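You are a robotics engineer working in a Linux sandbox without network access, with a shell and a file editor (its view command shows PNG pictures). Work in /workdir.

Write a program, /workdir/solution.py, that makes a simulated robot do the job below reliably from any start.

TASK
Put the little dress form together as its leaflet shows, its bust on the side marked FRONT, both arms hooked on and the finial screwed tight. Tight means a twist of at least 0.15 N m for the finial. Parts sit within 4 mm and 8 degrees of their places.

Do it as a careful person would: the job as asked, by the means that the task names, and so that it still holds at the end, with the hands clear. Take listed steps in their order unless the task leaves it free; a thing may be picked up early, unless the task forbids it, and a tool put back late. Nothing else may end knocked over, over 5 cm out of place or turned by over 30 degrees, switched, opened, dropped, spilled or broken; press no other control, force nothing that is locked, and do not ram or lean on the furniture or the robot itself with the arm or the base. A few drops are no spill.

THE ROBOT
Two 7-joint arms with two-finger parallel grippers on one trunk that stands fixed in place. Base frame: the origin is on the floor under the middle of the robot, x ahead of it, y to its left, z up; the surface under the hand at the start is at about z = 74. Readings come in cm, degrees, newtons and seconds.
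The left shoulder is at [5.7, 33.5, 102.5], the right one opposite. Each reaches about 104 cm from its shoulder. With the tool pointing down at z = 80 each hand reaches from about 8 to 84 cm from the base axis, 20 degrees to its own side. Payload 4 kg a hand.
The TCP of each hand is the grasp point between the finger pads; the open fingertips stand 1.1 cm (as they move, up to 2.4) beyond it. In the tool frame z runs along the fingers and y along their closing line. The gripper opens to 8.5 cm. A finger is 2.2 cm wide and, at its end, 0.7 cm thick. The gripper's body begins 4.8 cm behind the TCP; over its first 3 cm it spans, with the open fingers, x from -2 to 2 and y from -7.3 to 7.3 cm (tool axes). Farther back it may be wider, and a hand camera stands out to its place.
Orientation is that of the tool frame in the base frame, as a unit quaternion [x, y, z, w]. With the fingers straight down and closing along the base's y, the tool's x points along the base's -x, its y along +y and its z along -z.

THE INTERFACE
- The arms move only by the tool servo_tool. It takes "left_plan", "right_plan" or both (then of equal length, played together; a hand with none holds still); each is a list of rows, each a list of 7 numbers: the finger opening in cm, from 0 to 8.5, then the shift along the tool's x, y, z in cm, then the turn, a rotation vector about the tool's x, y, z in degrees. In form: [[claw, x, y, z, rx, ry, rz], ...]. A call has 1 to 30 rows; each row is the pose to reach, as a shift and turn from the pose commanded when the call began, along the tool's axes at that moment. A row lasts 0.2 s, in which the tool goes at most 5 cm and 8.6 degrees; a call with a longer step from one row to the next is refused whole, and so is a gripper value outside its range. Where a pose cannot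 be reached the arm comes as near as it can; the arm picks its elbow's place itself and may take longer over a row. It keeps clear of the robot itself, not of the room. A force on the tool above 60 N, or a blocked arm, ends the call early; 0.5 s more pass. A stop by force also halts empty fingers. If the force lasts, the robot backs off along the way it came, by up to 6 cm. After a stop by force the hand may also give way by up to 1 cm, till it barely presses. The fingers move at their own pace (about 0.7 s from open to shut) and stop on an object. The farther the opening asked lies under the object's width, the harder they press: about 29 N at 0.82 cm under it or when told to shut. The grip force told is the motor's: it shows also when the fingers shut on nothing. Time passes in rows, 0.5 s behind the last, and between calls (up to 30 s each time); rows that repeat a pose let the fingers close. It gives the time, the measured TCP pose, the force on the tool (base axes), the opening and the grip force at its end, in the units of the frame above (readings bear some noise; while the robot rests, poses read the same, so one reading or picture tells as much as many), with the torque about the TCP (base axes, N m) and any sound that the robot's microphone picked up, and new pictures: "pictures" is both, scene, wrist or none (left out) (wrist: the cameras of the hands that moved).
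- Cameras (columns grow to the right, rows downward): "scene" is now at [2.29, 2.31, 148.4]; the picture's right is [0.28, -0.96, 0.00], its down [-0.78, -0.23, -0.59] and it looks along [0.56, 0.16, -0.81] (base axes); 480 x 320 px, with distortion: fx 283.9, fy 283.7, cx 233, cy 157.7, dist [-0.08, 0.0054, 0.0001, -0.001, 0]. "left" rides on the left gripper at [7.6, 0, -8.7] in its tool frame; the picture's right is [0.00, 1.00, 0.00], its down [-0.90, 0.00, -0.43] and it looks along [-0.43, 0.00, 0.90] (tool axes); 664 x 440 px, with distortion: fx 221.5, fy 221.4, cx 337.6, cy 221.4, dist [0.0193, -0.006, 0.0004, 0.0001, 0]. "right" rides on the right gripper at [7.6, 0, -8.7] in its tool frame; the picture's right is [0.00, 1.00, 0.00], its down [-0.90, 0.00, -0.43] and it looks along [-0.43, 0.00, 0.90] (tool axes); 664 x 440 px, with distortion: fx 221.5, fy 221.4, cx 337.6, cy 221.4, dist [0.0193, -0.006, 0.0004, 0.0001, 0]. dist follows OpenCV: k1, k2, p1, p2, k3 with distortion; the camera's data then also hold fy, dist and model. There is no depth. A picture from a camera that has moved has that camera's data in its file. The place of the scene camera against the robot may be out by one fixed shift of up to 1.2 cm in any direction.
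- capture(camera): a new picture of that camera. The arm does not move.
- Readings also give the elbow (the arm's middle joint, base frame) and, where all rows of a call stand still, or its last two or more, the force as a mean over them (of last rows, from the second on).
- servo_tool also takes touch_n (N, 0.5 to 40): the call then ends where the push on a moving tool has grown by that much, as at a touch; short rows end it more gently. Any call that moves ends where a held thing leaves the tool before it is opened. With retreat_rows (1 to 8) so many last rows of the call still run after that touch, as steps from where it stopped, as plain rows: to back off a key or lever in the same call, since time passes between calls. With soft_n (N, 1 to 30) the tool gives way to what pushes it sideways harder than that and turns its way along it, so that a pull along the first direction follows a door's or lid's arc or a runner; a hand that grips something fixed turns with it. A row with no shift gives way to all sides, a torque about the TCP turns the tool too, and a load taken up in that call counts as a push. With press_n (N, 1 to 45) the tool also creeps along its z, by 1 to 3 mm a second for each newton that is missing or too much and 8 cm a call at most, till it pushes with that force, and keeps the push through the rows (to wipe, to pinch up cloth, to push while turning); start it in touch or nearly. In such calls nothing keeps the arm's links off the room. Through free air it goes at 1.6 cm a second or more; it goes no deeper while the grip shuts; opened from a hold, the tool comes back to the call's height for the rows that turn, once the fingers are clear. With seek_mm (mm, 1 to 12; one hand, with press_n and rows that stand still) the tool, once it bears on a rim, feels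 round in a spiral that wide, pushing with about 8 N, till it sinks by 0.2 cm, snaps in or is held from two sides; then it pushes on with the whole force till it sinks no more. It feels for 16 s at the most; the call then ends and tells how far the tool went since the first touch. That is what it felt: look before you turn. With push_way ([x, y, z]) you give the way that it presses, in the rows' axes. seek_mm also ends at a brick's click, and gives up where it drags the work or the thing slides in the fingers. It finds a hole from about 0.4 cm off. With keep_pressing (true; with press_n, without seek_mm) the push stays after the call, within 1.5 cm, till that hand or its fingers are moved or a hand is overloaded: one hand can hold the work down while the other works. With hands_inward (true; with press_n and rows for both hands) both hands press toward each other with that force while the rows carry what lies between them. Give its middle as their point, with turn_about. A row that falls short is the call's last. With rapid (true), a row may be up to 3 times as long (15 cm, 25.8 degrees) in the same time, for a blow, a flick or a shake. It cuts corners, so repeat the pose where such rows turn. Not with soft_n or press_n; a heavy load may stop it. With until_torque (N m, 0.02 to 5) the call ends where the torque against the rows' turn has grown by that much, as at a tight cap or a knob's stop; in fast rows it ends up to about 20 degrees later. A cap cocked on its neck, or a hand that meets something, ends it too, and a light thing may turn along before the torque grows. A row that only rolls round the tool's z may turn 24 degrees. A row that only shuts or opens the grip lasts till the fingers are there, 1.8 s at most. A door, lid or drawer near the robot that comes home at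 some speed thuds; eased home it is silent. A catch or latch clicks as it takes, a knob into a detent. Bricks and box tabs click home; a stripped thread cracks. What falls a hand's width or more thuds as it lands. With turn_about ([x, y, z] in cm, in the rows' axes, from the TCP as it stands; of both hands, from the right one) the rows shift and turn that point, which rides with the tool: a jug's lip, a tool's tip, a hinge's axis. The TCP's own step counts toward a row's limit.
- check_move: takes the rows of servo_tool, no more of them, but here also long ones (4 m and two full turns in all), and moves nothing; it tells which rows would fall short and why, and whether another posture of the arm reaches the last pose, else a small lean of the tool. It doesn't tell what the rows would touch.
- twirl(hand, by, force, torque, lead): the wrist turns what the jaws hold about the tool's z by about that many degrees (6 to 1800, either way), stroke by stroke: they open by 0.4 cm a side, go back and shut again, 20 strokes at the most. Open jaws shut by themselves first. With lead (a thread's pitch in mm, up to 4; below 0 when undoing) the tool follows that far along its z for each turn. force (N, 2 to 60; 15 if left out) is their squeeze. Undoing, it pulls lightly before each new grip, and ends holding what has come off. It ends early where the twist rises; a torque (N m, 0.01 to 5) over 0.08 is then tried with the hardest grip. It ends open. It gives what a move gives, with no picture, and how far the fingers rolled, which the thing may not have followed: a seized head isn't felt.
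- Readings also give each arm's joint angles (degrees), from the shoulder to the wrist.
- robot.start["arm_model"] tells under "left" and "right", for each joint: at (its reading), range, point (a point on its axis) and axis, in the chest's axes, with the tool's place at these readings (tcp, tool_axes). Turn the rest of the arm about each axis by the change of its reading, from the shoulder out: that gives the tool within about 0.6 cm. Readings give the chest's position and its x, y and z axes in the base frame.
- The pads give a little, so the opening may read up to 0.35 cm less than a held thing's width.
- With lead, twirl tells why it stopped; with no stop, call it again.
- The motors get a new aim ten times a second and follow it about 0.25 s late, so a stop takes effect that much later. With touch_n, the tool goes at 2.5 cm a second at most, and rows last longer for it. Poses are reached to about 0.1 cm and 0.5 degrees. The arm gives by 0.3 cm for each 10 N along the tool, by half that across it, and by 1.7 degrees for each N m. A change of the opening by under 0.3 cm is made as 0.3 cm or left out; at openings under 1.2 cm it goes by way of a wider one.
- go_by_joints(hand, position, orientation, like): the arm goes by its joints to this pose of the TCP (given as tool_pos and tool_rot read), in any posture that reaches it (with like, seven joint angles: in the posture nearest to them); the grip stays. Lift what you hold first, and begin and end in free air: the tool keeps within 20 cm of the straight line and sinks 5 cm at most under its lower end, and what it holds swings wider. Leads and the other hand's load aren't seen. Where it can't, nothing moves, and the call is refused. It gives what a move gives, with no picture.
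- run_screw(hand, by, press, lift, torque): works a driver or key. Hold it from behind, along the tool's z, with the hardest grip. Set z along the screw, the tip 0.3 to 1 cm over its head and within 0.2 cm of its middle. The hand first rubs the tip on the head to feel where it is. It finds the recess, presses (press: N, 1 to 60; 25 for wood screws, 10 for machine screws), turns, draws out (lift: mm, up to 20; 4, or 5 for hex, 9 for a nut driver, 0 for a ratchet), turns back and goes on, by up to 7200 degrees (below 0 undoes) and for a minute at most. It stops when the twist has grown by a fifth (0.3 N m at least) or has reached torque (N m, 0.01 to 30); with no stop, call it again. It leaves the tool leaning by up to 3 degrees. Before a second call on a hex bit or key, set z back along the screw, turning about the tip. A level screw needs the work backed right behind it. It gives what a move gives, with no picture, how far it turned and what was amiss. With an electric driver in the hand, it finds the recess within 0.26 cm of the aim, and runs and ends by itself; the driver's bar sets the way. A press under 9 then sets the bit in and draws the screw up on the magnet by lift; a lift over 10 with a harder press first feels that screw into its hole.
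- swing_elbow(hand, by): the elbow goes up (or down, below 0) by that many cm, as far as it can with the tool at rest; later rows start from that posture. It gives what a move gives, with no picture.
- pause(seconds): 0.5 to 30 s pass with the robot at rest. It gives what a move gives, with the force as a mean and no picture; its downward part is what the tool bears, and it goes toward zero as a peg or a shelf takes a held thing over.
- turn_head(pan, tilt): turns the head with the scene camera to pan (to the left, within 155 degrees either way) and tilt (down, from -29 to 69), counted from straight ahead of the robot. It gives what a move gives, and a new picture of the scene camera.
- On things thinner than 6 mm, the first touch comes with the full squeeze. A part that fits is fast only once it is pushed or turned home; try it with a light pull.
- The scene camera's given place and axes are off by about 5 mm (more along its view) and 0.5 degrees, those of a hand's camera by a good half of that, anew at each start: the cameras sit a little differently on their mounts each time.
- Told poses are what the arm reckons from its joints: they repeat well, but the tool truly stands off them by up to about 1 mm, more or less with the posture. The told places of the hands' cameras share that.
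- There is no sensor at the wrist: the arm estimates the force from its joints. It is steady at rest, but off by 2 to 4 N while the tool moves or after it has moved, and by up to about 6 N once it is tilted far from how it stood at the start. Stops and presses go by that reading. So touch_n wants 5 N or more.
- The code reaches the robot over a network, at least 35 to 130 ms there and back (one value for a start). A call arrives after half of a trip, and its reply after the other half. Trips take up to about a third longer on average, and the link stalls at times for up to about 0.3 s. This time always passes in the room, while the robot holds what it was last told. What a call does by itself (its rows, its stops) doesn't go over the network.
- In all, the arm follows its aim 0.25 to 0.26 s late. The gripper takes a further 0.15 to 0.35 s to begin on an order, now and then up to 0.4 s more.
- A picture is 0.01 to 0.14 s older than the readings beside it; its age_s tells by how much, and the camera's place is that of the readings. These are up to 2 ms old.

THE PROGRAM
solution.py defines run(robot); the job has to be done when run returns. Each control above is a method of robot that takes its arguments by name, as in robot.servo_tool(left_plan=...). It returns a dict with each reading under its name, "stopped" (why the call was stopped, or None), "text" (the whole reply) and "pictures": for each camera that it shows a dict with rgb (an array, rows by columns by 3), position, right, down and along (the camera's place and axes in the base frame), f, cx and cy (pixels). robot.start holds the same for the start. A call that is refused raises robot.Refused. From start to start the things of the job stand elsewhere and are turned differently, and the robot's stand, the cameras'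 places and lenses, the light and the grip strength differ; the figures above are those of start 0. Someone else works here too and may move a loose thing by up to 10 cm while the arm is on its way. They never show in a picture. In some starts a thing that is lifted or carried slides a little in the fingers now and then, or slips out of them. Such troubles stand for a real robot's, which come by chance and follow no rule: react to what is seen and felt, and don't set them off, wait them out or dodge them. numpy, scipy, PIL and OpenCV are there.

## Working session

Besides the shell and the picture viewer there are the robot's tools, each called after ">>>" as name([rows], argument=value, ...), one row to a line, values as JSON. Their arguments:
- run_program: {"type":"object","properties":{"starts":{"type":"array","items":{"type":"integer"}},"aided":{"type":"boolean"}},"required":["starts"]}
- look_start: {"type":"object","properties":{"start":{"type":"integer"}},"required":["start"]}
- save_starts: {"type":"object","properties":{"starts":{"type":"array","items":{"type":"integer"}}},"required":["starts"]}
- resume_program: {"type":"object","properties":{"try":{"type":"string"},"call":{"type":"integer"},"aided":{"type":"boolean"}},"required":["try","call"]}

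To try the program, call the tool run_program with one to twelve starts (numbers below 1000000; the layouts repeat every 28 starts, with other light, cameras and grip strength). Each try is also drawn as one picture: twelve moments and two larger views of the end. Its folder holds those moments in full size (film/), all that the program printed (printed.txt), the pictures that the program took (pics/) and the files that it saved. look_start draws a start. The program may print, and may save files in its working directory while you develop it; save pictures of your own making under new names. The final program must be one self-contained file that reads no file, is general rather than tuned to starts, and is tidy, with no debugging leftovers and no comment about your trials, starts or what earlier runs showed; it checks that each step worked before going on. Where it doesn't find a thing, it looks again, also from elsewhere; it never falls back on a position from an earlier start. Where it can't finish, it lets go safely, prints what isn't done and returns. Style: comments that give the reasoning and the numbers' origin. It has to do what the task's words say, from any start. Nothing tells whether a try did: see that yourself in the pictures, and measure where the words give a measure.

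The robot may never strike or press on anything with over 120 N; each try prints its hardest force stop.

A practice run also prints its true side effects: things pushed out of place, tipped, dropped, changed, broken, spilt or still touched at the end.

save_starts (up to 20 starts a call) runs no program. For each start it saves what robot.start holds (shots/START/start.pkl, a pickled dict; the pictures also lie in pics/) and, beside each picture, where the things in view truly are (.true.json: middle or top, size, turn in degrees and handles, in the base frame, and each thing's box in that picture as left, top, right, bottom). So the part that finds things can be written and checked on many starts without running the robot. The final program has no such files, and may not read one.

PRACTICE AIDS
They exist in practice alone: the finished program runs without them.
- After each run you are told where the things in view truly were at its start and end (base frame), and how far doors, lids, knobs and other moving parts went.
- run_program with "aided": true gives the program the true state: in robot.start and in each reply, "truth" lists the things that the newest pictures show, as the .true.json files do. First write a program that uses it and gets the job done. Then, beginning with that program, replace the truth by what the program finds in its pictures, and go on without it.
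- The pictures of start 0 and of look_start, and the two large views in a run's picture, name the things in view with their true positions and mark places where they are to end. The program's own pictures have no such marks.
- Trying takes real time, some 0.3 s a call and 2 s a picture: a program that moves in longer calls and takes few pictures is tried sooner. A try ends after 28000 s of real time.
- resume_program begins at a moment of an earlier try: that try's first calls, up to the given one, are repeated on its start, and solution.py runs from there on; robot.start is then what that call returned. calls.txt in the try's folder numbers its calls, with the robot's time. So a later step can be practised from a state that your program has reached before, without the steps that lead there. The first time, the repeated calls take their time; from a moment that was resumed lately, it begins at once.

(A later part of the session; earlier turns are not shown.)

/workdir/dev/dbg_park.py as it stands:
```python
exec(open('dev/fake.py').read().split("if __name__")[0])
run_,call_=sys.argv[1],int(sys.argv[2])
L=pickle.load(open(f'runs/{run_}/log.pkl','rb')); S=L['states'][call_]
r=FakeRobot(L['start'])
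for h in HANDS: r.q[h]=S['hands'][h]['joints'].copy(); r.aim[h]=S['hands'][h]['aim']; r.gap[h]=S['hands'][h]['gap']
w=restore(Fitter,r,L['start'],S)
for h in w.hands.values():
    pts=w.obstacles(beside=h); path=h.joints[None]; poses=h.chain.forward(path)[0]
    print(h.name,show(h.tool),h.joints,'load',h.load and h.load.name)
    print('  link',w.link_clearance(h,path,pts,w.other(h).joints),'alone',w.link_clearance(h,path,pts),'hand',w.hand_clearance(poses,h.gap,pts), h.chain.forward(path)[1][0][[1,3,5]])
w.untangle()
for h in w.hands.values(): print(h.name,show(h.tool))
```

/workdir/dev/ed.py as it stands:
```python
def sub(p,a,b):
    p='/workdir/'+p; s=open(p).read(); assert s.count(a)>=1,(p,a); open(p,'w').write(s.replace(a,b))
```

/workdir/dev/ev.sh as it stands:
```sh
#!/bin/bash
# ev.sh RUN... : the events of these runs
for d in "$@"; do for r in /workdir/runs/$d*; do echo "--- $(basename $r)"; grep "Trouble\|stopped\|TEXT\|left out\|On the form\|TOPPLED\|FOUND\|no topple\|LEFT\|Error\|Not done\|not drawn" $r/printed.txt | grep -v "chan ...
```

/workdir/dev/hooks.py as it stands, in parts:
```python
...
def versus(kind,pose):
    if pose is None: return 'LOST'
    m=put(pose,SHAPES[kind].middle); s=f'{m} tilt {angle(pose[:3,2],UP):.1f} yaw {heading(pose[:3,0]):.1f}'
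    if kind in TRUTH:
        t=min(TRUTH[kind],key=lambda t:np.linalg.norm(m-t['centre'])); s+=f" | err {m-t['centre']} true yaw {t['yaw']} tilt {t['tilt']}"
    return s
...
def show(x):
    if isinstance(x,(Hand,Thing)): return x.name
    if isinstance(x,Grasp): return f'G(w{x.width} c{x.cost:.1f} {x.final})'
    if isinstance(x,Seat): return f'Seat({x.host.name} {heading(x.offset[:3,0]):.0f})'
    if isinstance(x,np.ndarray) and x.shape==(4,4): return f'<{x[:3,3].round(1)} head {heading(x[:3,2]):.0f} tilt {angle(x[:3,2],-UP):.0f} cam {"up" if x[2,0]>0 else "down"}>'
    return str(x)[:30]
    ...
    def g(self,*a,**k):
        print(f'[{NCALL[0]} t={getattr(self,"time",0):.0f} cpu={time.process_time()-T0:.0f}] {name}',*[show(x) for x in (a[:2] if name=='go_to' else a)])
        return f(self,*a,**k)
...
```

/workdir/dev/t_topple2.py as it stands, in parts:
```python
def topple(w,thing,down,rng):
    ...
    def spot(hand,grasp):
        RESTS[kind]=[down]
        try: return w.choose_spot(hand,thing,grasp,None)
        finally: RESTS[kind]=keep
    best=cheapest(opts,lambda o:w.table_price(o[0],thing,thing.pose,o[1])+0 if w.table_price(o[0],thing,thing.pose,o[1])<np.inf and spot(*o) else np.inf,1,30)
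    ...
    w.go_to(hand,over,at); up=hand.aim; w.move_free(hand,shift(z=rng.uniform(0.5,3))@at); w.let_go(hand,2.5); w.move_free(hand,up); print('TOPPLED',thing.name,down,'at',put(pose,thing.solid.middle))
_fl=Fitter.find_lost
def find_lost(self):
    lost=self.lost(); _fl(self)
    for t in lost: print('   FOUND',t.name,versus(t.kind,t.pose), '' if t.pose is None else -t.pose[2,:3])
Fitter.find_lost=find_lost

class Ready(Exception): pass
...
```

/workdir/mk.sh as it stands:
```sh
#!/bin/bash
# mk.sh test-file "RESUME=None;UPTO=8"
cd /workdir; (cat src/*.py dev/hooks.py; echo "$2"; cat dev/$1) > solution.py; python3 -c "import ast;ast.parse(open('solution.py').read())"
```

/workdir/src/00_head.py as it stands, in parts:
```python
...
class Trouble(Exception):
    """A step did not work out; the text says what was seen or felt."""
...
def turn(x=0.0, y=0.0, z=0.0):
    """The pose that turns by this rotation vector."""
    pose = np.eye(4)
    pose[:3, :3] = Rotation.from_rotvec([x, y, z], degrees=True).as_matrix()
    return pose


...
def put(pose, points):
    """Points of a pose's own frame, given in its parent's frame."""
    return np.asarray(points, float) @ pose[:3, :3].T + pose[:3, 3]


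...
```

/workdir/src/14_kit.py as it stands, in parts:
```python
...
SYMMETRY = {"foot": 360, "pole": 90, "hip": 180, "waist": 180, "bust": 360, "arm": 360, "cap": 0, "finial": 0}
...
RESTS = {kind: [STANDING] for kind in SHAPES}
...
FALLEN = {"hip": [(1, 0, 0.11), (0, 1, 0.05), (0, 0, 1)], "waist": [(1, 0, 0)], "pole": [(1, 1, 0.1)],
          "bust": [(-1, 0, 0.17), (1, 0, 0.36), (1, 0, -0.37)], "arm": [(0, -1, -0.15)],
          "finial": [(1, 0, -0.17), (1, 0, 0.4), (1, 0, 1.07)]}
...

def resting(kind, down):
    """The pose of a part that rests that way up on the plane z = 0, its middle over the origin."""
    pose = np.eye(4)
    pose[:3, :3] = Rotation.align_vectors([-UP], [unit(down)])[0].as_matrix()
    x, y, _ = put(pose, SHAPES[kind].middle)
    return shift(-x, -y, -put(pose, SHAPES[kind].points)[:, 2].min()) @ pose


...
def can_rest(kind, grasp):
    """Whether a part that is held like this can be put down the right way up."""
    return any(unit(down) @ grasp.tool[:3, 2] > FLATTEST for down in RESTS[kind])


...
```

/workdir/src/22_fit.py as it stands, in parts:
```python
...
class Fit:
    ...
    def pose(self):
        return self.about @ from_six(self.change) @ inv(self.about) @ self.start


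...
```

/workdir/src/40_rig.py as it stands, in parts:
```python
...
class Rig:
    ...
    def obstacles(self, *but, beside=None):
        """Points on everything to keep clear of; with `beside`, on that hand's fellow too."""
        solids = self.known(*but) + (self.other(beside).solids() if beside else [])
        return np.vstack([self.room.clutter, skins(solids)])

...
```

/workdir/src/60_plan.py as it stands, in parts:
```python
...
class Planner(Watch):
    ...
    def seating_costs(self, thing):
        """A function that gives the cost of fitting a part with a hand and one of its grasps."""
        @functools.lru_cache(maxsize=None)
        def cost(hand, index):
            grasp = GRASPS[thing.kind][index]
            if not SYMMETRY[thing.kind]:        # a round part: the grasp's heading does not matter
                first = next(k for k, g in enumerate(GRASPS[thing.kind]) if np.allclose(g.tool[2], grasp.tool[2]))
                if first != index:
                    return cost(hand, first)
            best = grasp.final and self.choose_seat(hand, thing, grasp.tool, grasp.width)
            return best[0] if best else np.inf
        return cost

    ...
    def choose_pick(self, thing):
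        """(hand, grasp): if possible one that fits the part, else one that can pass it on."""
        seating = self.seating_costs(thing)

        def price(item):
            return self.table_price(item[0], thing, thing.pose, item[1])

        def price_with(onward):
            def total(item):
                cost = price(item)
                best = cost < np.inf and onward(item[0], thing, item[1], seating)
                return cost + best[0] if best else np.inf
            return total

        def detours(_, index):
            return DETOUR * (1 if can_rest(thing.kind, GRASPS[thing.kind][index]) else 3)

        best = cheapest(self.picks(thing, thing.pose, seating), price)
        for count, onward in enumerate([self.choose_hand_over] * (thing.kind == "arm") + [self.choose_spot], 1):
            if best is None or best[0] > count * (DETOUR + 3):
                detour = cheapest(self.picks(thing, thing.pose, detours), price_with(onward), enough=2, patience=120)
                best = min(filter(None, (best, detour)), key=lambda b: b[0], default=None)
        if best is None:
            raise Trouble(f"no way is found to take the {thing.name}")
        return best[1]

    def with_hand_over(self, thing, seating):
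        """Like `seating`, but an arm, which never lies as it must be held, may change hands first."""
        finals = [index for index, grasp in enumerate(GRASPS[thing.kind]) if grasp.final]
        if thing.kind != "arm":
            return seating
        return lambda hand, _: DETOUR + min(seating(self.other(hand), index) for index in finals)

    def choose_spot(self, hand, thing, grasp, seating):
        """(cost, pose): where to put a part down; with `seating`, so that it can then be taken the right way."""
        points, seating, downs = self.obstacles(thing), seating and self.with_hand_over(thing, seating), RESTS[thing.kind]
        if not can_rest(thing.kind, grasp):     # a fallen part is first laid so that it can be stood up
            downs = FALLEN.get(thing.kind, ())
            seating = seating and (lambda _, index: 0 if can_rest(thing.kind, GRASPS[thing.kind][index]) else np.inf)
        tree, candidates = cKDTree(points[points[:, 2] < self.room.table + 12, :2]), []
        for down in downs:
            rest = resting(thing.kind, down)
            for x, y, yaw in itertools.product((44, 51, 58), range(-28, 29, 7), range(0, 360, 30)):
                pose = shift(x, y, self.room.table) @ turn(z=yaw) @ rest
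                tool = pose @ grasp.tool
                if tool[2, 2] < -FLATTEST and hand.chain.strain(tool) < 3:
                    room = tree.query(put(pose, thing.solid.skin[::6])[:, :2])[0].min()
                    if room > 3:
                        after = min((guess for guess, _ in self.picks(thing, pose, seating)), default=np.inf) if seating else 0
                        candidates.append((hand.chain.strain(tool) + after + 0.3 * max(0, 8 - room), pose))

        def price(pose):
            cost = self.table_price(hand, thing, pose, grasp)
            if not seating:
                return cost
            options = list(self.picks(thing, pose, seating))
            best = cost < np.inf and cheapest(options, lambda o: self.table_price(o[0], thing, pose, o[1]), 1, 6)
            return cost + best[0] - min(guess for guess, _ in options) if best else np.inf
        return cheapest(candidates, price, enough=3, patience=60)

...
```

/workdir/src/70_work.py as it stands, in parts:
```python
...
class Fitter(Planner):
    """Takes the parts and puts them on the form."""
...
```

```bash
cd /workdir; python3 - <<'E'
exec(open('dev/ed.py').read())
sub('src/14_kit.py','''def resting(kind, down):''','''def alike(kind, downs):
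    """These rests, and those that only differ from them by the part's symmetry."""
    spins = range(0, 360, SYMMETRY[kind] or 180)
    return np.unique([put(turn(z=spin), down).round(6) + 0.0 for down in downs for spin in spins], axis=0)


def resting(kind, down):''')
sub('src/14_kit.py','for down in RESTS[kind])','for down in alike(kind, RESTS[kind]))')
sub('src/60_plan.py','''        for down in downs:
            rest''','''        for down in alike(thing.kind, downs):
            rest''')
sub('src/60_plan.py','''        if best is None:
            raise Trouble(f"no way is found to take the {thing.name}")''','''        if best is None:
            thing.pose = None       # perhaps it lies otherwise than is thought: it is looked at again
            raise Trouble(f"no way is found to take the {thing.name}")''')
E
grep -n "FALLEN.get" src/*.py; cat > /tmp/d.py <<'E'
import sys; sys.argv=['x','027_start17','30']
exec(open('dev/dbg_park.py').read().split('for h in w.hands.values():\n')[0])
thing=w.things['pole']; t=time.process_time(); h,g=w.choose_pick(thing); print(h.name,show(g),show(thing.pose@g.tool),time.process_time()-t)
print(alike('pole',RESTS['pole']),alike('hip',RESTS['hip']),alike('finial',FALLEN['finial']))
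E
python3 /tmp/d.py
```

```text
src/50_eyes.py:69:                                FALLEN.get(thing.kind, ()) if may_have_fallen or thing.kind == "pole" else ())
src/60_plan.py:166:            downs = FALLEN.get(thing.kind, ())
left G(w1.2 c5.0 False) <[66.8 14.5 77.2] head 27 tilt 23 cam up> 3.0275867659999998
[[-1.    0.    0.09]
 [ 0.   -1.    0.09]
 [ 0.    1.    0.09]
 [ 1.    0.    0.09]] [[ 0.  0. -1.]] [[-1.    0.   -0.17]
 [-1.    0.    0.4 ]
 [-1.    0.    1.07]
 [ 1.    0.   -0.17]
 [ 1.    0.    0.4 ]
 [ 1.    0.    1.07]]
```

```bash
cd /workdir; python3 - <<'E'
exec(open('dev/ed.py').read())
sub('src/14_kit.py','''def alike(kind, downs):
    """These rests, and those that only differ from them by the part's symmetry."""
    spins = range(0, 360, SYMMETRY[kind] or 180)
''','''@functools.lru_cache(maxsize=None)
def rests(kind, fallen=False):
    """A part's usual or fallen rests, with those that only differ from them by its symmetry."""
    downs, spins = FALLEN.get(kind, ()) if fallen else RESTS[kind], range(0, 360, SYMMETRY[kind] or 180)
''')
sub('src/14_kit.py','alike(kind, RESTS[kind])','rests(kind)')
sub('src/60_plan.py','''        points, seating, downs = self.obstacles(thing), seating and self.with_hand_over(thing, seating), RESTS[thing.kind]
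        if not can_rest(thing.kind, grasp):     # a fallen part is first laid so that it can be stood up
            downs = FALLEN.get(thing.kind, ())
''','''        points, seating = self.obstacles(thing), seating and self.with_hand_over(thing, seating)
        fallen = not can_rest(thing.kind, grasp)
        if fallen:      # it is first laid so that it can be stood up
''')
sub('src/60_plan.py','alike(thing.kind, downs)','rests(thing.kind, fallen)')
for f in ('dev/t_topple.py','dev/t_topple2.py'):
    sub(f,'RESTS[kind]=[down]\n','RESTS[kind]=[down]; rests.cache_clear()\n'); sub(f,'finally: RESTS[kind]=keep','finally: RESTS[kind]=keep; rests.cache_clear()')
open('dev/quiet.py','w').write('''import builtins
_f=open('dev.txt','w')
def print(*a,**k):
    k.pop('file',None); builtins.print(*a,file=_f,flush=True,**k)
    if str(a[0]).startswith(('Trouble','LEFT','END','Not done','The dress')): builtins.print(*a)
''')
sub('dev/ev.sh','$r/printed.txt','$(ls $r/dev.txt $r/printed.txt 2>/dev/null | head -1)')
sub('mk.sh','dev/hooks.py;','dev/hooks.py dev/quiet.py;')
s=open('dev/t_main.py').read()
open('dev/t_main.py','w').write('''_fl=Fitter.find_lost
def find_lost(self):
    lost=self.lost(); _fl(self)
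    for t in lost: print('   FOUND',t.name,versus(t.kind,t.pose), '' if t.pose is None else -t.pose[2,:3])
Fitter.find_lost=find_lost
'''+s)
E
./mk.sh t_main.py "RESUME=None;UPTO=8"; timeout 250 python3 dev/fake.py "[15,17]" 0
```

```text
15 ok  cpu 37 t 915 put 1 ho 2
17 ok  cpu 31 t 920 put 1 ho 2
```

>>> run_program(starts=[39,40,41,42,43,45,46,47,48,50,51,52], aided=true)

```text
start 39: the program ran to its end; ended at 1135 s after 513 calls; force stops 0; side effects: none; picture: runs/028_start39/film.png
truly, at the start (base frame, cm): square pole middle [75.0, 2.8, 75.7], turned -44.0 degrees; hip section middle [54.7, 18.4, 76.3], turned -93.0 degrees; waist section middle [56.7, 6.0, 75.3], turned -67.0 degrees; bust section middle [56.5, -7.1, 78.0], turned -111.0 degrees; padded arm middle [54.4, -18.1, 74.7], turned -63.0 degrees; padded arm middle [63.0, -30.2, 74.7], turned -93.0 degrees; neck cap middle [73.5, 21.8, 74.5], turned -35.0 degrees; finial middle [77.2, -29.0, 75.4], turned -152.0 degrees; pole holder middle [74.5, 15.0, 75.1], turned -90.0 degrees; dress form foot middle [68.5, -10.0, 75.3], turned -90.0 degrees
truly, at the end (base frame, cm): square pole middle [68.5, -10.0, 86.4], turned 87.0 degrees; hip section middle [68.5, -10.0, 83.3], turned -93.0 degrees; waist section middle [68.5, -10.0, 86.9], turned -92.0 degrees; bust section middle [68.3, -10.0, 92.2], turned -93.0 degrees; padded arm middle [68.8, -5.3, 89.5], turned 87.0 degrees; padded arm middle [68.3, -14.6, 89.5], turned -93.0 degrees; neck cap middle [68.6, -9.9, 96.7], turned -8.0 degrees; finial middle [68.5, -10.0, 98.6], turned -164.0 degrees; broken gear middle [64.5, -50.5, 74.6], turned -90.0 degrees
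Trouble: the right arm has no posture for its next move.
Trouble: the right arm has no posture for its next move.
LEFT []
END t 1135.3 cpu 156.155812973

start 40: the program ran to its end; ended at 1092 s after 511 calls; force stops 0; side effects: none; picture: runs/028_start40/film.png
truly, at the start (base frame, cm): square pole middle [43.4, 15.4, 75.3], turned -52.0 degrees; hip section middle [76.0, 12.6, 76.3], turned -81.0 degrees; waist section middle [74.6, -0.9, 75.3], turned -77.0 degrees; bust section middle [47.8, -1.1, 78.0], turned 110.0 degrees; padded arm middle [51.0, -12.4, 74.7], turned -66.0 degrees; padded arm middle [66.1, -15.6, 74.7], turned -84.0 degrees; neck cap middle [60.9, 13.8, 74.5], turned -131.0 degrees; finial middle [65.0, -28.1, 75.4], turned 154.0 degrees; broken gear middle [59.5, -40.5, 74.6], turned -90.0 degrees; pole holder middle [69.5, 25.0, 75.1], turned -90.0 degrees; dress form foot middle [63.5, 0.0, 75.3], turned -90.0 degrees; crank middle [66.5, -54.2, 81.7], turned -90.0 degrees
truly, at the end (base frame, cm): square pole middle [63.5, 0.0, 86.4], turned 88.0 degrees; hip section middle [63.5, 0.0, 83.3], turned -92.0 degrees; waist section middle [63.5, 0.0, 86.9], turned -93.0 degrees; bust section middle [63.3, 0.0, 92.2], turned -93.0 degrees; padded arm middle [63.3, -4.7, 89.5], turned -93.0 degrees; padded arm middle [63.8, 4.6, 89.5], turned 87.0 degrees; neck cap middle [63.5, -0.1, 96.7], turned 167.0 degrees; finial middle [63.5, 0.0, 98.6], turned 145.0 degrees; broken gear middle [59.5, -40.5, 74.6], turned -90.0 degrees; crank middle [66.5, -54.2, 81.7], turned -90.0 degrees; pole holder middle [69.5, 25.0, 75.1], turned -90.0 degrees
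Trouble: the cap is no longer where it lay.
LEFT []
END t 1092.0 cpu 159.129145604

start 41: the program ran to its end; ended at 1218 s after 549 calls; force stops 0; side effects: none; picture: runs/028_start41/film.png
truly, at the start (base frame, cm): square pole middle [47.7, 13.3, 75.3], turned 77.0 degrees; hip section middle [79.0, 2.5, 76.3], turned -55.0 degrees; waist section middle [63.7, 5.7, 75.3], turned 81.0 degrees; bust section middle [76.6, -24.0, 78.0], turned -112.0 degrees; padded arm middle [65.6, -24.7, 74.7], turned -90.0 degrees; padded arm middle [61.8, -34.6, 74.7], turned -61.0 degrees; neck cap middle [57.7, -14.0, 74.5], turned -160.0 degrees; finial middle [71.8, -33.6, 75.4], turned -90.0 degrees; pole holder middle [74.5, 15.0, 75.1], turned -90.0 degrees; dress form foot middle [68.5, -10.0, 75.3], turned -90.0 degrees; broken gear middle [64.5, -50.5, 74.6], turned -90.0 degrees
truly, at the end (base frame, cm): square pole middle [68.5, -10.0, 86.4], turned -3.0 degrees; hip section middle [68.5, -10.0, 83.3], turned -93.0 degrees; waist section middle [68.5, -10.0, 86.9], turned 87.0 degrees; bust section middle [68.3, -10.0, 92.2], turned -93.0 degrees; padded arm middle [68.3, -14.6, 89.5], turned -93.0 degrees; padded arm middle [68.8, -5.4, 89.5], turned 87.0 degrees; neck cap middle [68.5, -9.9, 96.7], turned -151.0 degrees; finial middle [68.5, -10.0, 98.6], turned -98.0 degrees; broken gear middle [64.5, -50.5, 74.6], turned -90.0 degrees
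Trouble: the cap has slipped out of the right hand.
LEFT []
END t 1218.3 cpu 176.040846672

start 42: the program ran to its end; ended at 1202 s after 531 calls; force stops 0; side effects: none; picture: runs/028_start42/film.png
truly, at the start (base frame, cm): square pole middle [70.8, 3.3, 75.7], turned -40.0 degrees; hip section middle [51.5, -12.9, 76.3], turned -90.0 degrees; waist section middle [53.2, 6.8, 75.3], turned -70.0 degrees; bust section middle [55.5, -39.2, 78.0], turned -24.0 degrees; padded arm middle [64.9, -21.5, 74.7], turned -121.0 degrees; padded arm middle [48.1, -27.9, 74.7], turned -128.0 degrees; neck cap middle [72.8, -2.9, 74.5], turned -167.0 degrees; finial middle [70.4, -28.4, 75.4], turned 171.0 degrees; pole holder middle [69.5, 15.0, 75.1], turned -90.0 degrees; dress form foot middle [63.5, -10.0, 75.3], turned -90.0 degrees; broken gear middle [59.5, -50.5, 74.6], turned -90.0 degrees
truly, at the end (base frame, cm): square pole middle [63.5, -10.0, 86.4], turned 87.0 degrees; hip section middle [63.5, -10.0, 83.3], turned -93.0 degrees; waist section middle [63.5, -10.0, 86.9], turned -93.0 degrees; bust section middle [63.3, -9.9, 92.2], turned -93.0 degrees; padded arm middle [63.8, -5.3, 89.5], turned 87.0 degrees; padded arm middle [63.3, -14.6, 89.5], turned -93.0 degrees; neck cap middle [63.5, -10.0, 96.7], turned -156.0 degrees; finial middle [63.5, -10.0, 98.6], turned 164.0 degrees; broken gear middle [59.5, -50.5, 74.6], turned -90.0 degrees
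Trouble: the finial is no longer where it lay.
LEFT []
END t 1201.5 cpu 189.07025878099998

start 43: the program ran to its end; ended at 1120 s after 500 calls; force stops 0; side effects: none; picture: runs/028_start43/film.png
truly, at the start (base frame, cm): square pole middle [52.6, 9.3, 75.3], turned -33.0 degrees; hip section middle [76.4, -18.4, 76.3], turned 148.0 degrees; waist section middle [48.3, -13.0, 75.3], turned -110.0 degrees; bust section middle [70.2, 2.5, 78.0], turned 59.0 degrees; padded arm middle [49.7, -21.7, 74.7], turned -98.0 degrees; padded arm middle [62.9, -32.2, 74.7], turned -116.0 degrees; neck cap middle [57.6, 8.8, 74.5], turned 7.0 degrees; finial middle [71.4, -31.3, 75.4], turned -174.0 degrees; pole holder middle [69.5, 15.0, 75.1], turned -90.0 degrees; dress form foot middle [63.5, -10.0, 75.3], turned -90.0 degrees; broken gear middle [59.5, -50.5, 74.6], turned -90.0 degrees
truly, at the end (base frame, cm): square pole middle [63.5, -10.0, 86.4], turned -3.0 degrees; hip section middle [63.5, -10.0, 83.3], turned 88.0 degrees; waist section middle [63.5, -10.0, 86.9], turned -92.0 degrees; bust section middle [63.3, -10.0, 92.2], turned -93.0 degrees; padded arm middle [63.7, -5.4, 89.5], turned 87.0 degrees; padded arm middle [63.3, -14.6, 89.5], turned -93.0 degrees; neck cap middle [63.5, -10.0, 96.7], turned 21.0 degrees; finial middle [63.5, -10.0, 98.6], turned 172.0 degrees; broken gear middle [59.5, -50.5, 74.6], turned -90.0 degrees
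Trouble: the left arm was stopped on its way (stopped (left hand): the arm was blocked (upper arm on something outside); the commanded pose is now the measured one).
LEFT []
END t 1119.7 cpu 163.20799571299997

start 45: the program ran to its end; ended at 1163 s after 515 calls; force stops 0; side effects: none; picture: runs/028_start45/film.png
truly, at the start (base frame, cm): square pole middle [68.3, 11.8, 75.4], turned 12.0 degrees; hip section middle [47.0, -5.7, 76.3], turned 1.0 degrees; waist section middle [56.3, 2.5, 75.3], turned -149.0 degrees; bust section middle [75.7, -12.9, 78.0], turned 170.0 degrees; padded arm middle [55.6, -20.6, 74.7], turned -82.0 degrees; padded arm middle [52.5, -30.4, 74.7], turned -81.0 degrees; neck cap middle [50.3, 13.2, 74.5], turned 46.0 degrees; finial middle [72.3, -29.0, 75.4], turned 62.0 degrees; dress form foot middle [63.5, -10.0, 75.3], turned -90.0 degrees; broken gear middle [59.5, -50.5, 74.6], turned -90.0 degrees; pole holder middle [74.2, 12.8, 75.1], turned -89.0 degrees
truly, at the end (base frame, cm): square pole middle [63.5, -10.0, 86.4], turned 177.0 degrees; hip section middle [63.5, -10.0, 83.3], turned -93.0 degrees; waist section middle [63.5, -10.0, 86.9], turned 87.0 degrees; bust section middle [63.3, -10.0, 92.2], turned -93.0 degrees; padded arm middle [63.3, -14.6, 89.5], turned -93.0 degrees; padded arm middle [63.8, -5.4, 89.5], turned 87.0 degrees; neck cap middle [63.6, -10.0, 96.7], turned 73.0 degrees; finial middle [63.5, -10.0, 98.6], turned 40.0 degrees; broken gear middle [59.5, -50.5, 74.6], turned -90.0 degrees
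Trouble: the pole is no longer where it lay.
LEFT []
END t 1163.3 cpu 206.677913288

start 46: the program ran to its end; ended at 2685 s after 1080 calls; force stops 0; side effects: none; picture: runs/028_start46/film.png
truly, at the start (base frame, cm): square pole middle [74.5, 24.7, 75.3], turned 65.0 degrees; hip section middle [77.0, 1.3, 76.3], turned -95.0 degrees; waist section middle [49.7, 11.2, 75.3], turned 101.0 degrees; bust section middle [72.6, -19.9, 78.0], turned 81.0 degrees; padded arm middle [50.6, -14.8, 74.7], turned -104.0 degrees; padded arm middle [58.7, -22.6, 74.7], turned -110.0 degrees; neck cap middle [68.1, 5.5, 74.5], turned 161.0 degrees; finial middle [65.6, -28.8, 75.4], turned 83.0 degrees; dress form foot middle [63.5, -5.0, 75.3], turned -90.0 degrees; pole holder middle [69.5, 20.0, 75.1], turned -90.0 degrees; broken gear middle [59.5, -45.5, 74.6], turned -90.0 degrees; dress form leaflet middle [91.9, -6.8, 87.3], turned -90.0 degrees
truly, at the end (base frame, cm): square pole middle [63.5, -5.0, 86.4], turned 89.0 degrees; hip section middle [63.6, -5.0, 83.3], turned 91.0 degrees; waist section middle [63.6, -5.0, 86.9], turned 89.0 degrees; bust section middle [63.3, -5.1, 92.2], turned -91.0 degrees; padded arm middle [63.5, -9.7, 89.5], turned -91.0 degrees; padded arm middle [63.6, -0.3, 89.5], turned 89.0 degrees; neck cap middle [63.6, -5.0, 96.7], turned -154.0 degrees; finial middle [70.2, -16.8, 75.3], turned 99.0 degrees; broken gear middle [59.5, -45.5, 74.6], turned -90.0 degrees
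Trouble: the finial has slipped out of the right hand.
Trouble: the left arm finds no clear way.
Trouble: no way is found to take the finial.
Trouble: no way is found to take the finial.
Trouble: the left arm finds no clear way.
Trouble: no way is found to take the finial.
Trouble: no way is found to take the finial.
Trouble: no way is found to take the finial.
Trouble: no way is found to take the finial.
Trouble: the left arm finds no clear way.
Trouble: no way is found to take the finial.
Trouble: no way is found to take the finial.
Trouble: no way is found to take the finial.
Trouble: no way is found to take the finial.
Trouble: the left arm finds no clear way.
Trouble: no way is found to take the finial.
Trouble: no way is found to take the finial.
Trouble: no way is found to take the finial.
Trouble: no way is found to take the finial.
LEFT ['finial']
END t 2685.0 cpu 756.4801353099999

start 47: the program ran to its end; ended at 1120 s after 514 calls; force stops 0; side effects: none; picture: runs/028_start47/film.png
truly, at the start (base frame, cm): square pole middle [74.6, -6.1, 75.3], turned 162.0 degrees; hip section middle [66.7, 35.5, 76.3], turned -103.0 degrees; waist section middle [75.7, 12.6, 75.3], turned 43.0 degrees; bust section middle [73.2, -27.4, 78.0], turned 118.0 degrees; padded arm middle [58.2, -11.9, 74.7], turned -64.0 degrees; padded arm middle [60.4, -24.1, 74.7], turned -80.0 degrees; neck cap middle [44.9, 1.8, 74.5], turned -107.0 degrees; finial middle [64.0, -29.9, 75.4], turned -172.0 degrees; broken gear middle [59.5, -40.5, 74.6], turned -90.0 degrees; crank middle [66.5, -54.1, 81.7], turned -90.0 degrees; dress form foot middle [63.5, 0.0, 75.3], turned -90.0 degrees; drive gear middle [66.5, -55.5, 78.3], turned -90.0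 degrees; pole holder middle [69.5, 25.0, 75.1], turned -90.0 degrees; bridge plate middle [66.5, -59.1, 77.6], turned -90.0 degrees; thumb nut middle [66.5, -60.3, 78.7], turned -90.0 degrees; winding cone middle [66.5, -64.3, 84.4], turned -90.0 degrees
truly, at the end (base frame, cm): square pole middle [63.5, 0.0, 86.4], turned -2.0 degrees; hip section middle [63.5, 0.0, 83.3], turned 88.0 degrees; waist section middle [63.6, 0.0, 86.9], turned -92.0 degrees; bust section middle [63.3, 0.0, 92.2], turned -93.0 degrees; padded arm middle [63.8, 4.6, 89.5], turned 87.0 degrees; padded arm middle [63.3, -4.6, 89.5], turned -93.0 degrees; neck cap middle [63.5, 0.1, 96.7], turned -154.0 degrees; finial middle [63.5, 0.0, 98.6], turned 180.0 degrees; broken gear middle [59.5, -40.5, 74.6], turned -90.0 degrees; crank middle [66.5, -54.1, 81.7], turned -90.0 degrees; pole holder middle [69.5, 25.0, 75.1], turned -90.0 degrees
LEFT []
END t 1119.6 cpu 156.851888539

start 48: the program ran to its end; ended at 1298 s after 572 calls; force stops 0; side effects: none; picture: runs/028_start48/film.png
truly, at the start (base frame, cm): square pole middle [78.1, -1.3, 75.3], turned 25.0 degrees; hip section middle [50.5, -11.5, 76.3], turned 79.0 degrees; waist section middle [63.6, 0.1, 75.3], turned 1.0 degrees; bust section middle [70.5, -21.0, 78.0], turned 8.0 degrees; padded arm middle [49.9, -19.9, 74.7], turned -91.0 degrees; padded arm middle [58.3, -26.6, 74.7], turned -75.0 degrees; neck cap middle [53.0, 9.3, 74.5], turned 88.0 degrees; finial middle [63.6, -37.8, 75.4], turned -170.0 degrees; broken gear middle [59.5, -50.5, 74.6], turned -90.0 degrees; dress form foot middle [63.5, -10.0, 75.3], turned -90.0 degrees; crank middle [66.5, -64.1, 81.7],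 turned -90.0 degrees; pole holder middle [69.5, 15.0, 75.1], turned -90.0 degrees; drive gear middle [66.5, -65.5, 78.3], turned -90.0 degrees; bridge plate middle [66.5, -69.1, 77.6], turned -90.0 degrees
truly, at the end (base frame, cm): square pole middle [63.5, -10.0, 86.4], turned -3.0 degrees; hip section middle [63.5, -10.0, 83.3], turned 87.0 degrees; waist section middle [63.5, -10.0, 86.9], turned -93.0 degrees; bust section middle [63.3, -9.9, 92.2], turned -93.0 degrees; padded arm middle [63.8, -5.3, 89.5], turned 87.0 degrees; padded arm middle [63.3, -14.6, 89.5], turned -93.0 degrees; neck cap middle [63.5, -10.0, 96.7], turned 115.0 degrees; finial middle [63.5, -10.0, 98.6], turned 177.0 degrees; broken gear middle [59.5, -50.5, 74.6], turned -90.0 degrees
Trouble: the pole has slipped out of the left hand.
Trouble: the pole has shifted in the fingers.
LEFT []
END t 1298.2 cpu 202.142912588

start 50: the program ran to its end; ended at 1114 s after 493 calls; force stops 0; side effects: none; picture: runs/028_start50/film.png
truly, at the start (base frame, cm): square pole middle [51.7, 5.0, 75.3], turned 107.0 degrees; hip section middle [71.4, 3.6, 76.3], turned -144.0 degrees; waist section middle [55.8, 21.5, 75.3], turned -106.0 degrees; bust section middle [71.9, -26.8, 78.0], turned -169.0 degrees; padded arm middle [58.2, -22.6, 74.7], turned -113.0 degrees; padded arm middle [55.9, -30.8, 74.7], turned -74.0 degrees; neck cap middle [73.5, -12.9, 74.5], turned -150.0 degrees; finial middle [53.6, -37.6, 75.4], turned -160.0 degrees; pole holder middle [69.5, 15.0, 75.1], turned -90.0 degrees; dress form foot middle [63.5, -10.0, 75.3], turned -90.0 degrees
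truly, at the end (base frame, cm): square pole middle [63.5, -10.0, 86.4], turned -3.0 degrees; hip section middle [63.5, -10.0, 83.3], turned 87.0 degrees; waist section middle [63.5, -10.0, 86.9], turned 87.0 degrees; bust section middle [63.3, -10.0, 92.2], turned -93.0 degrees; padded arm middle [63.3, -14.6, 89.5], turned -93.0 degrees; padded arm middle [63.7, -5.4, 89.5], turned 87.0 degrees; neck cap middle [63.6, -10.0, 96.7], turned 147.0 degrees; finial middle [63.5, -10.0, 98.6], turned 142.0 degrees; broken gear middle [59.5, -50.5, 74.6], turned -90.0 degrees
LEFT []
END t 1114.3 cpu 160.252058744

start 51: the program ran to its end; ended at 1360 s after 594 calls; force stops 0; side effects: none; picture: runs/028_start51/film.png
truly, at the start (base frame, cm): square pole middle [53.4, 6.8, 75.3], turned -4.0 degrees; hip section middle [54.4, 32.2, 76.3], turned 28.0 degrees; waist section middle [75.7, 11.4, 75.3], turned 19.0 degrees; bust section middle [81.5, -26.2, 78.0], turned 146.0 degrees; padded arm middle [53.4, -9.2, 74.7], turned -81.0 degrees; padded arm middle [60.2, -16.6, 74.7], turned -110.0 degrees; neck cap middle [66.5, 18.0, 74.5], turned -86.0 degrees; finial middle [69.9, -29.3, 75.4], turned -110.0 degrees; broken gear middle [64.5, -40.5, 74.6], turned -90.0 degrees; dress form foot middle [68.5, 0.0, 75.3], turned -90.0 degrees
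truly, at the end (base frame, cm): square pole middle [68.5, 0.0, 86.4], turned 87.0 degrees; hip section middle [68.6, 0.0, 83.3], turned 86.0 degrees; waist section middle [68.6, 0.0, 86.9], turned -93.0 degrees; bust section middle [68.3, 0.0, 92.2], turned -92.0 degrees; padded arm middle [68.4, -4.7, 89.5], turned -92.0 degrees; padded arm middle [68.7, 4.6, 89.5], turned 88.0 degrees; neck cap middle [68.6, 0.0, 96.7], turned -149.0 degrees; finial middle [68.5, 0.0, 98.6], turned -116.0 degrees; broken gear middle [64.5, -40.5, 74.6], turned -90.0 degrees
Trouble: the hip has shifted in the fingers.
Trouble: the bust has slipped out of the right hand.
LEFT []
END t 1360.2 cpu 248.934574461

start 52: the program ran to its end; ended at 1424 s after 594 calls; force stops 0; side effects: none; picture: runs/028_start52/film.png
truly, at the start (base frame, cm): square pole middle [50.1, 12.0, 75.3], turned -110.0 degrees; hip section middle [43.2, -3.3, 76.3], turned 176.0 degrees; waist section middle [46.5, -11.6, 75.3], turned 105.0 degrees; bust section middle [70.1, -23.6, 78.0], turned -61.0 degrees; padded arm middle [52.1, -20.9, 74.7], turned -75.0 degrees; padded arm middle [56.6, -32.3, 74.7], turned -121.0 degrees; neck cap middle [64.5, 7.0, 74.5], turned -40.0 degrees; finial middle [74.5, -36.7, 75.4], turned -69.0 degrees; pole holder middle [69.5, 15.0, 75.1], turned -90.0 degrees; dress form foot middle [63.5, -10.0, 75.3], turned -90.0 degrees; broken gear middle [59.5, -50.5, 74.6], turned -90.0 degrees
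truly, at the end (base frame, cm): square pole middle [63.5, -10.0, 86.4], turned 87.0 degrees; hip section middle [63.5, -10.0, 83.3], turned 87.0 degrees; waist section middle [63.5, -10.0, 86.9], turned 87.0 degrees; bust section middle [63.3, -10.0, 92.2], turned -93.0 degrees; padded arm middle [63.8, -5.4, 89.5], turned 87.0 degrees; padded arm middle [63.2, -14.6, 89.5], turned -93.0 degrees; neck cap middle [63.5, -10.0, 96.7], turned -60.0 degrees; finial middle [63.5, -10.0, 98.6], turned -71.0 degrees; broken gear middle [59.5, -50.5, 74.6], turned -90.0 degrees
Trouble: the bust has slipped out of the right hand.
Trouble: the bust has slipped out of the right hand.
LEFT []
END t 1424.2 cpu 313.306609258
```

```bash
cd /workdir && ls && wc -l src/*.py && cat mk.sh && ls runs | tail -30
```

```text
dev
mk.sh
pics
runs
shots
solution.py
src
start0
t.py
tab.py
    97 src/00_head.py
   107 src/10_solid.py
    42 src/12_hand.py
   185 src/14_kit.py
   174 src/20_view.py
   108 src/22_fit.py
   178 src/24_survey.py
    94 src/30_chain.py
   340 src/40_rig.py
   204 src/50_eyes.py
   265 src/60_plan.py
   296 src/70_work.py
    54 src/80_main.py
  2144 total
#!/bin/bash
# mk.sh test-file "RESUME=None;UPTO=8"
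cd /workdir; (cat src/*.py dev/hooks.py dev/quiet.py; echo "$2"; cat dev/$1) > solution.py; python3 -c "import ast;ast.parse(open('solution.py').read())"
025_start6
025_start7
025_start8
025_start9
026_start11
026_start13
026_start14
026_start15
026_start17
026_start19
026_start21
026_start22
027_start17
027_start19
027_start22
027_start23
027_start24
027_start27
028_start39
028_start40
028_start41
028_start42
028_start43
028_start45
028_start46
028_start47
028_start48
028_start50
028_start51
028_start52
```

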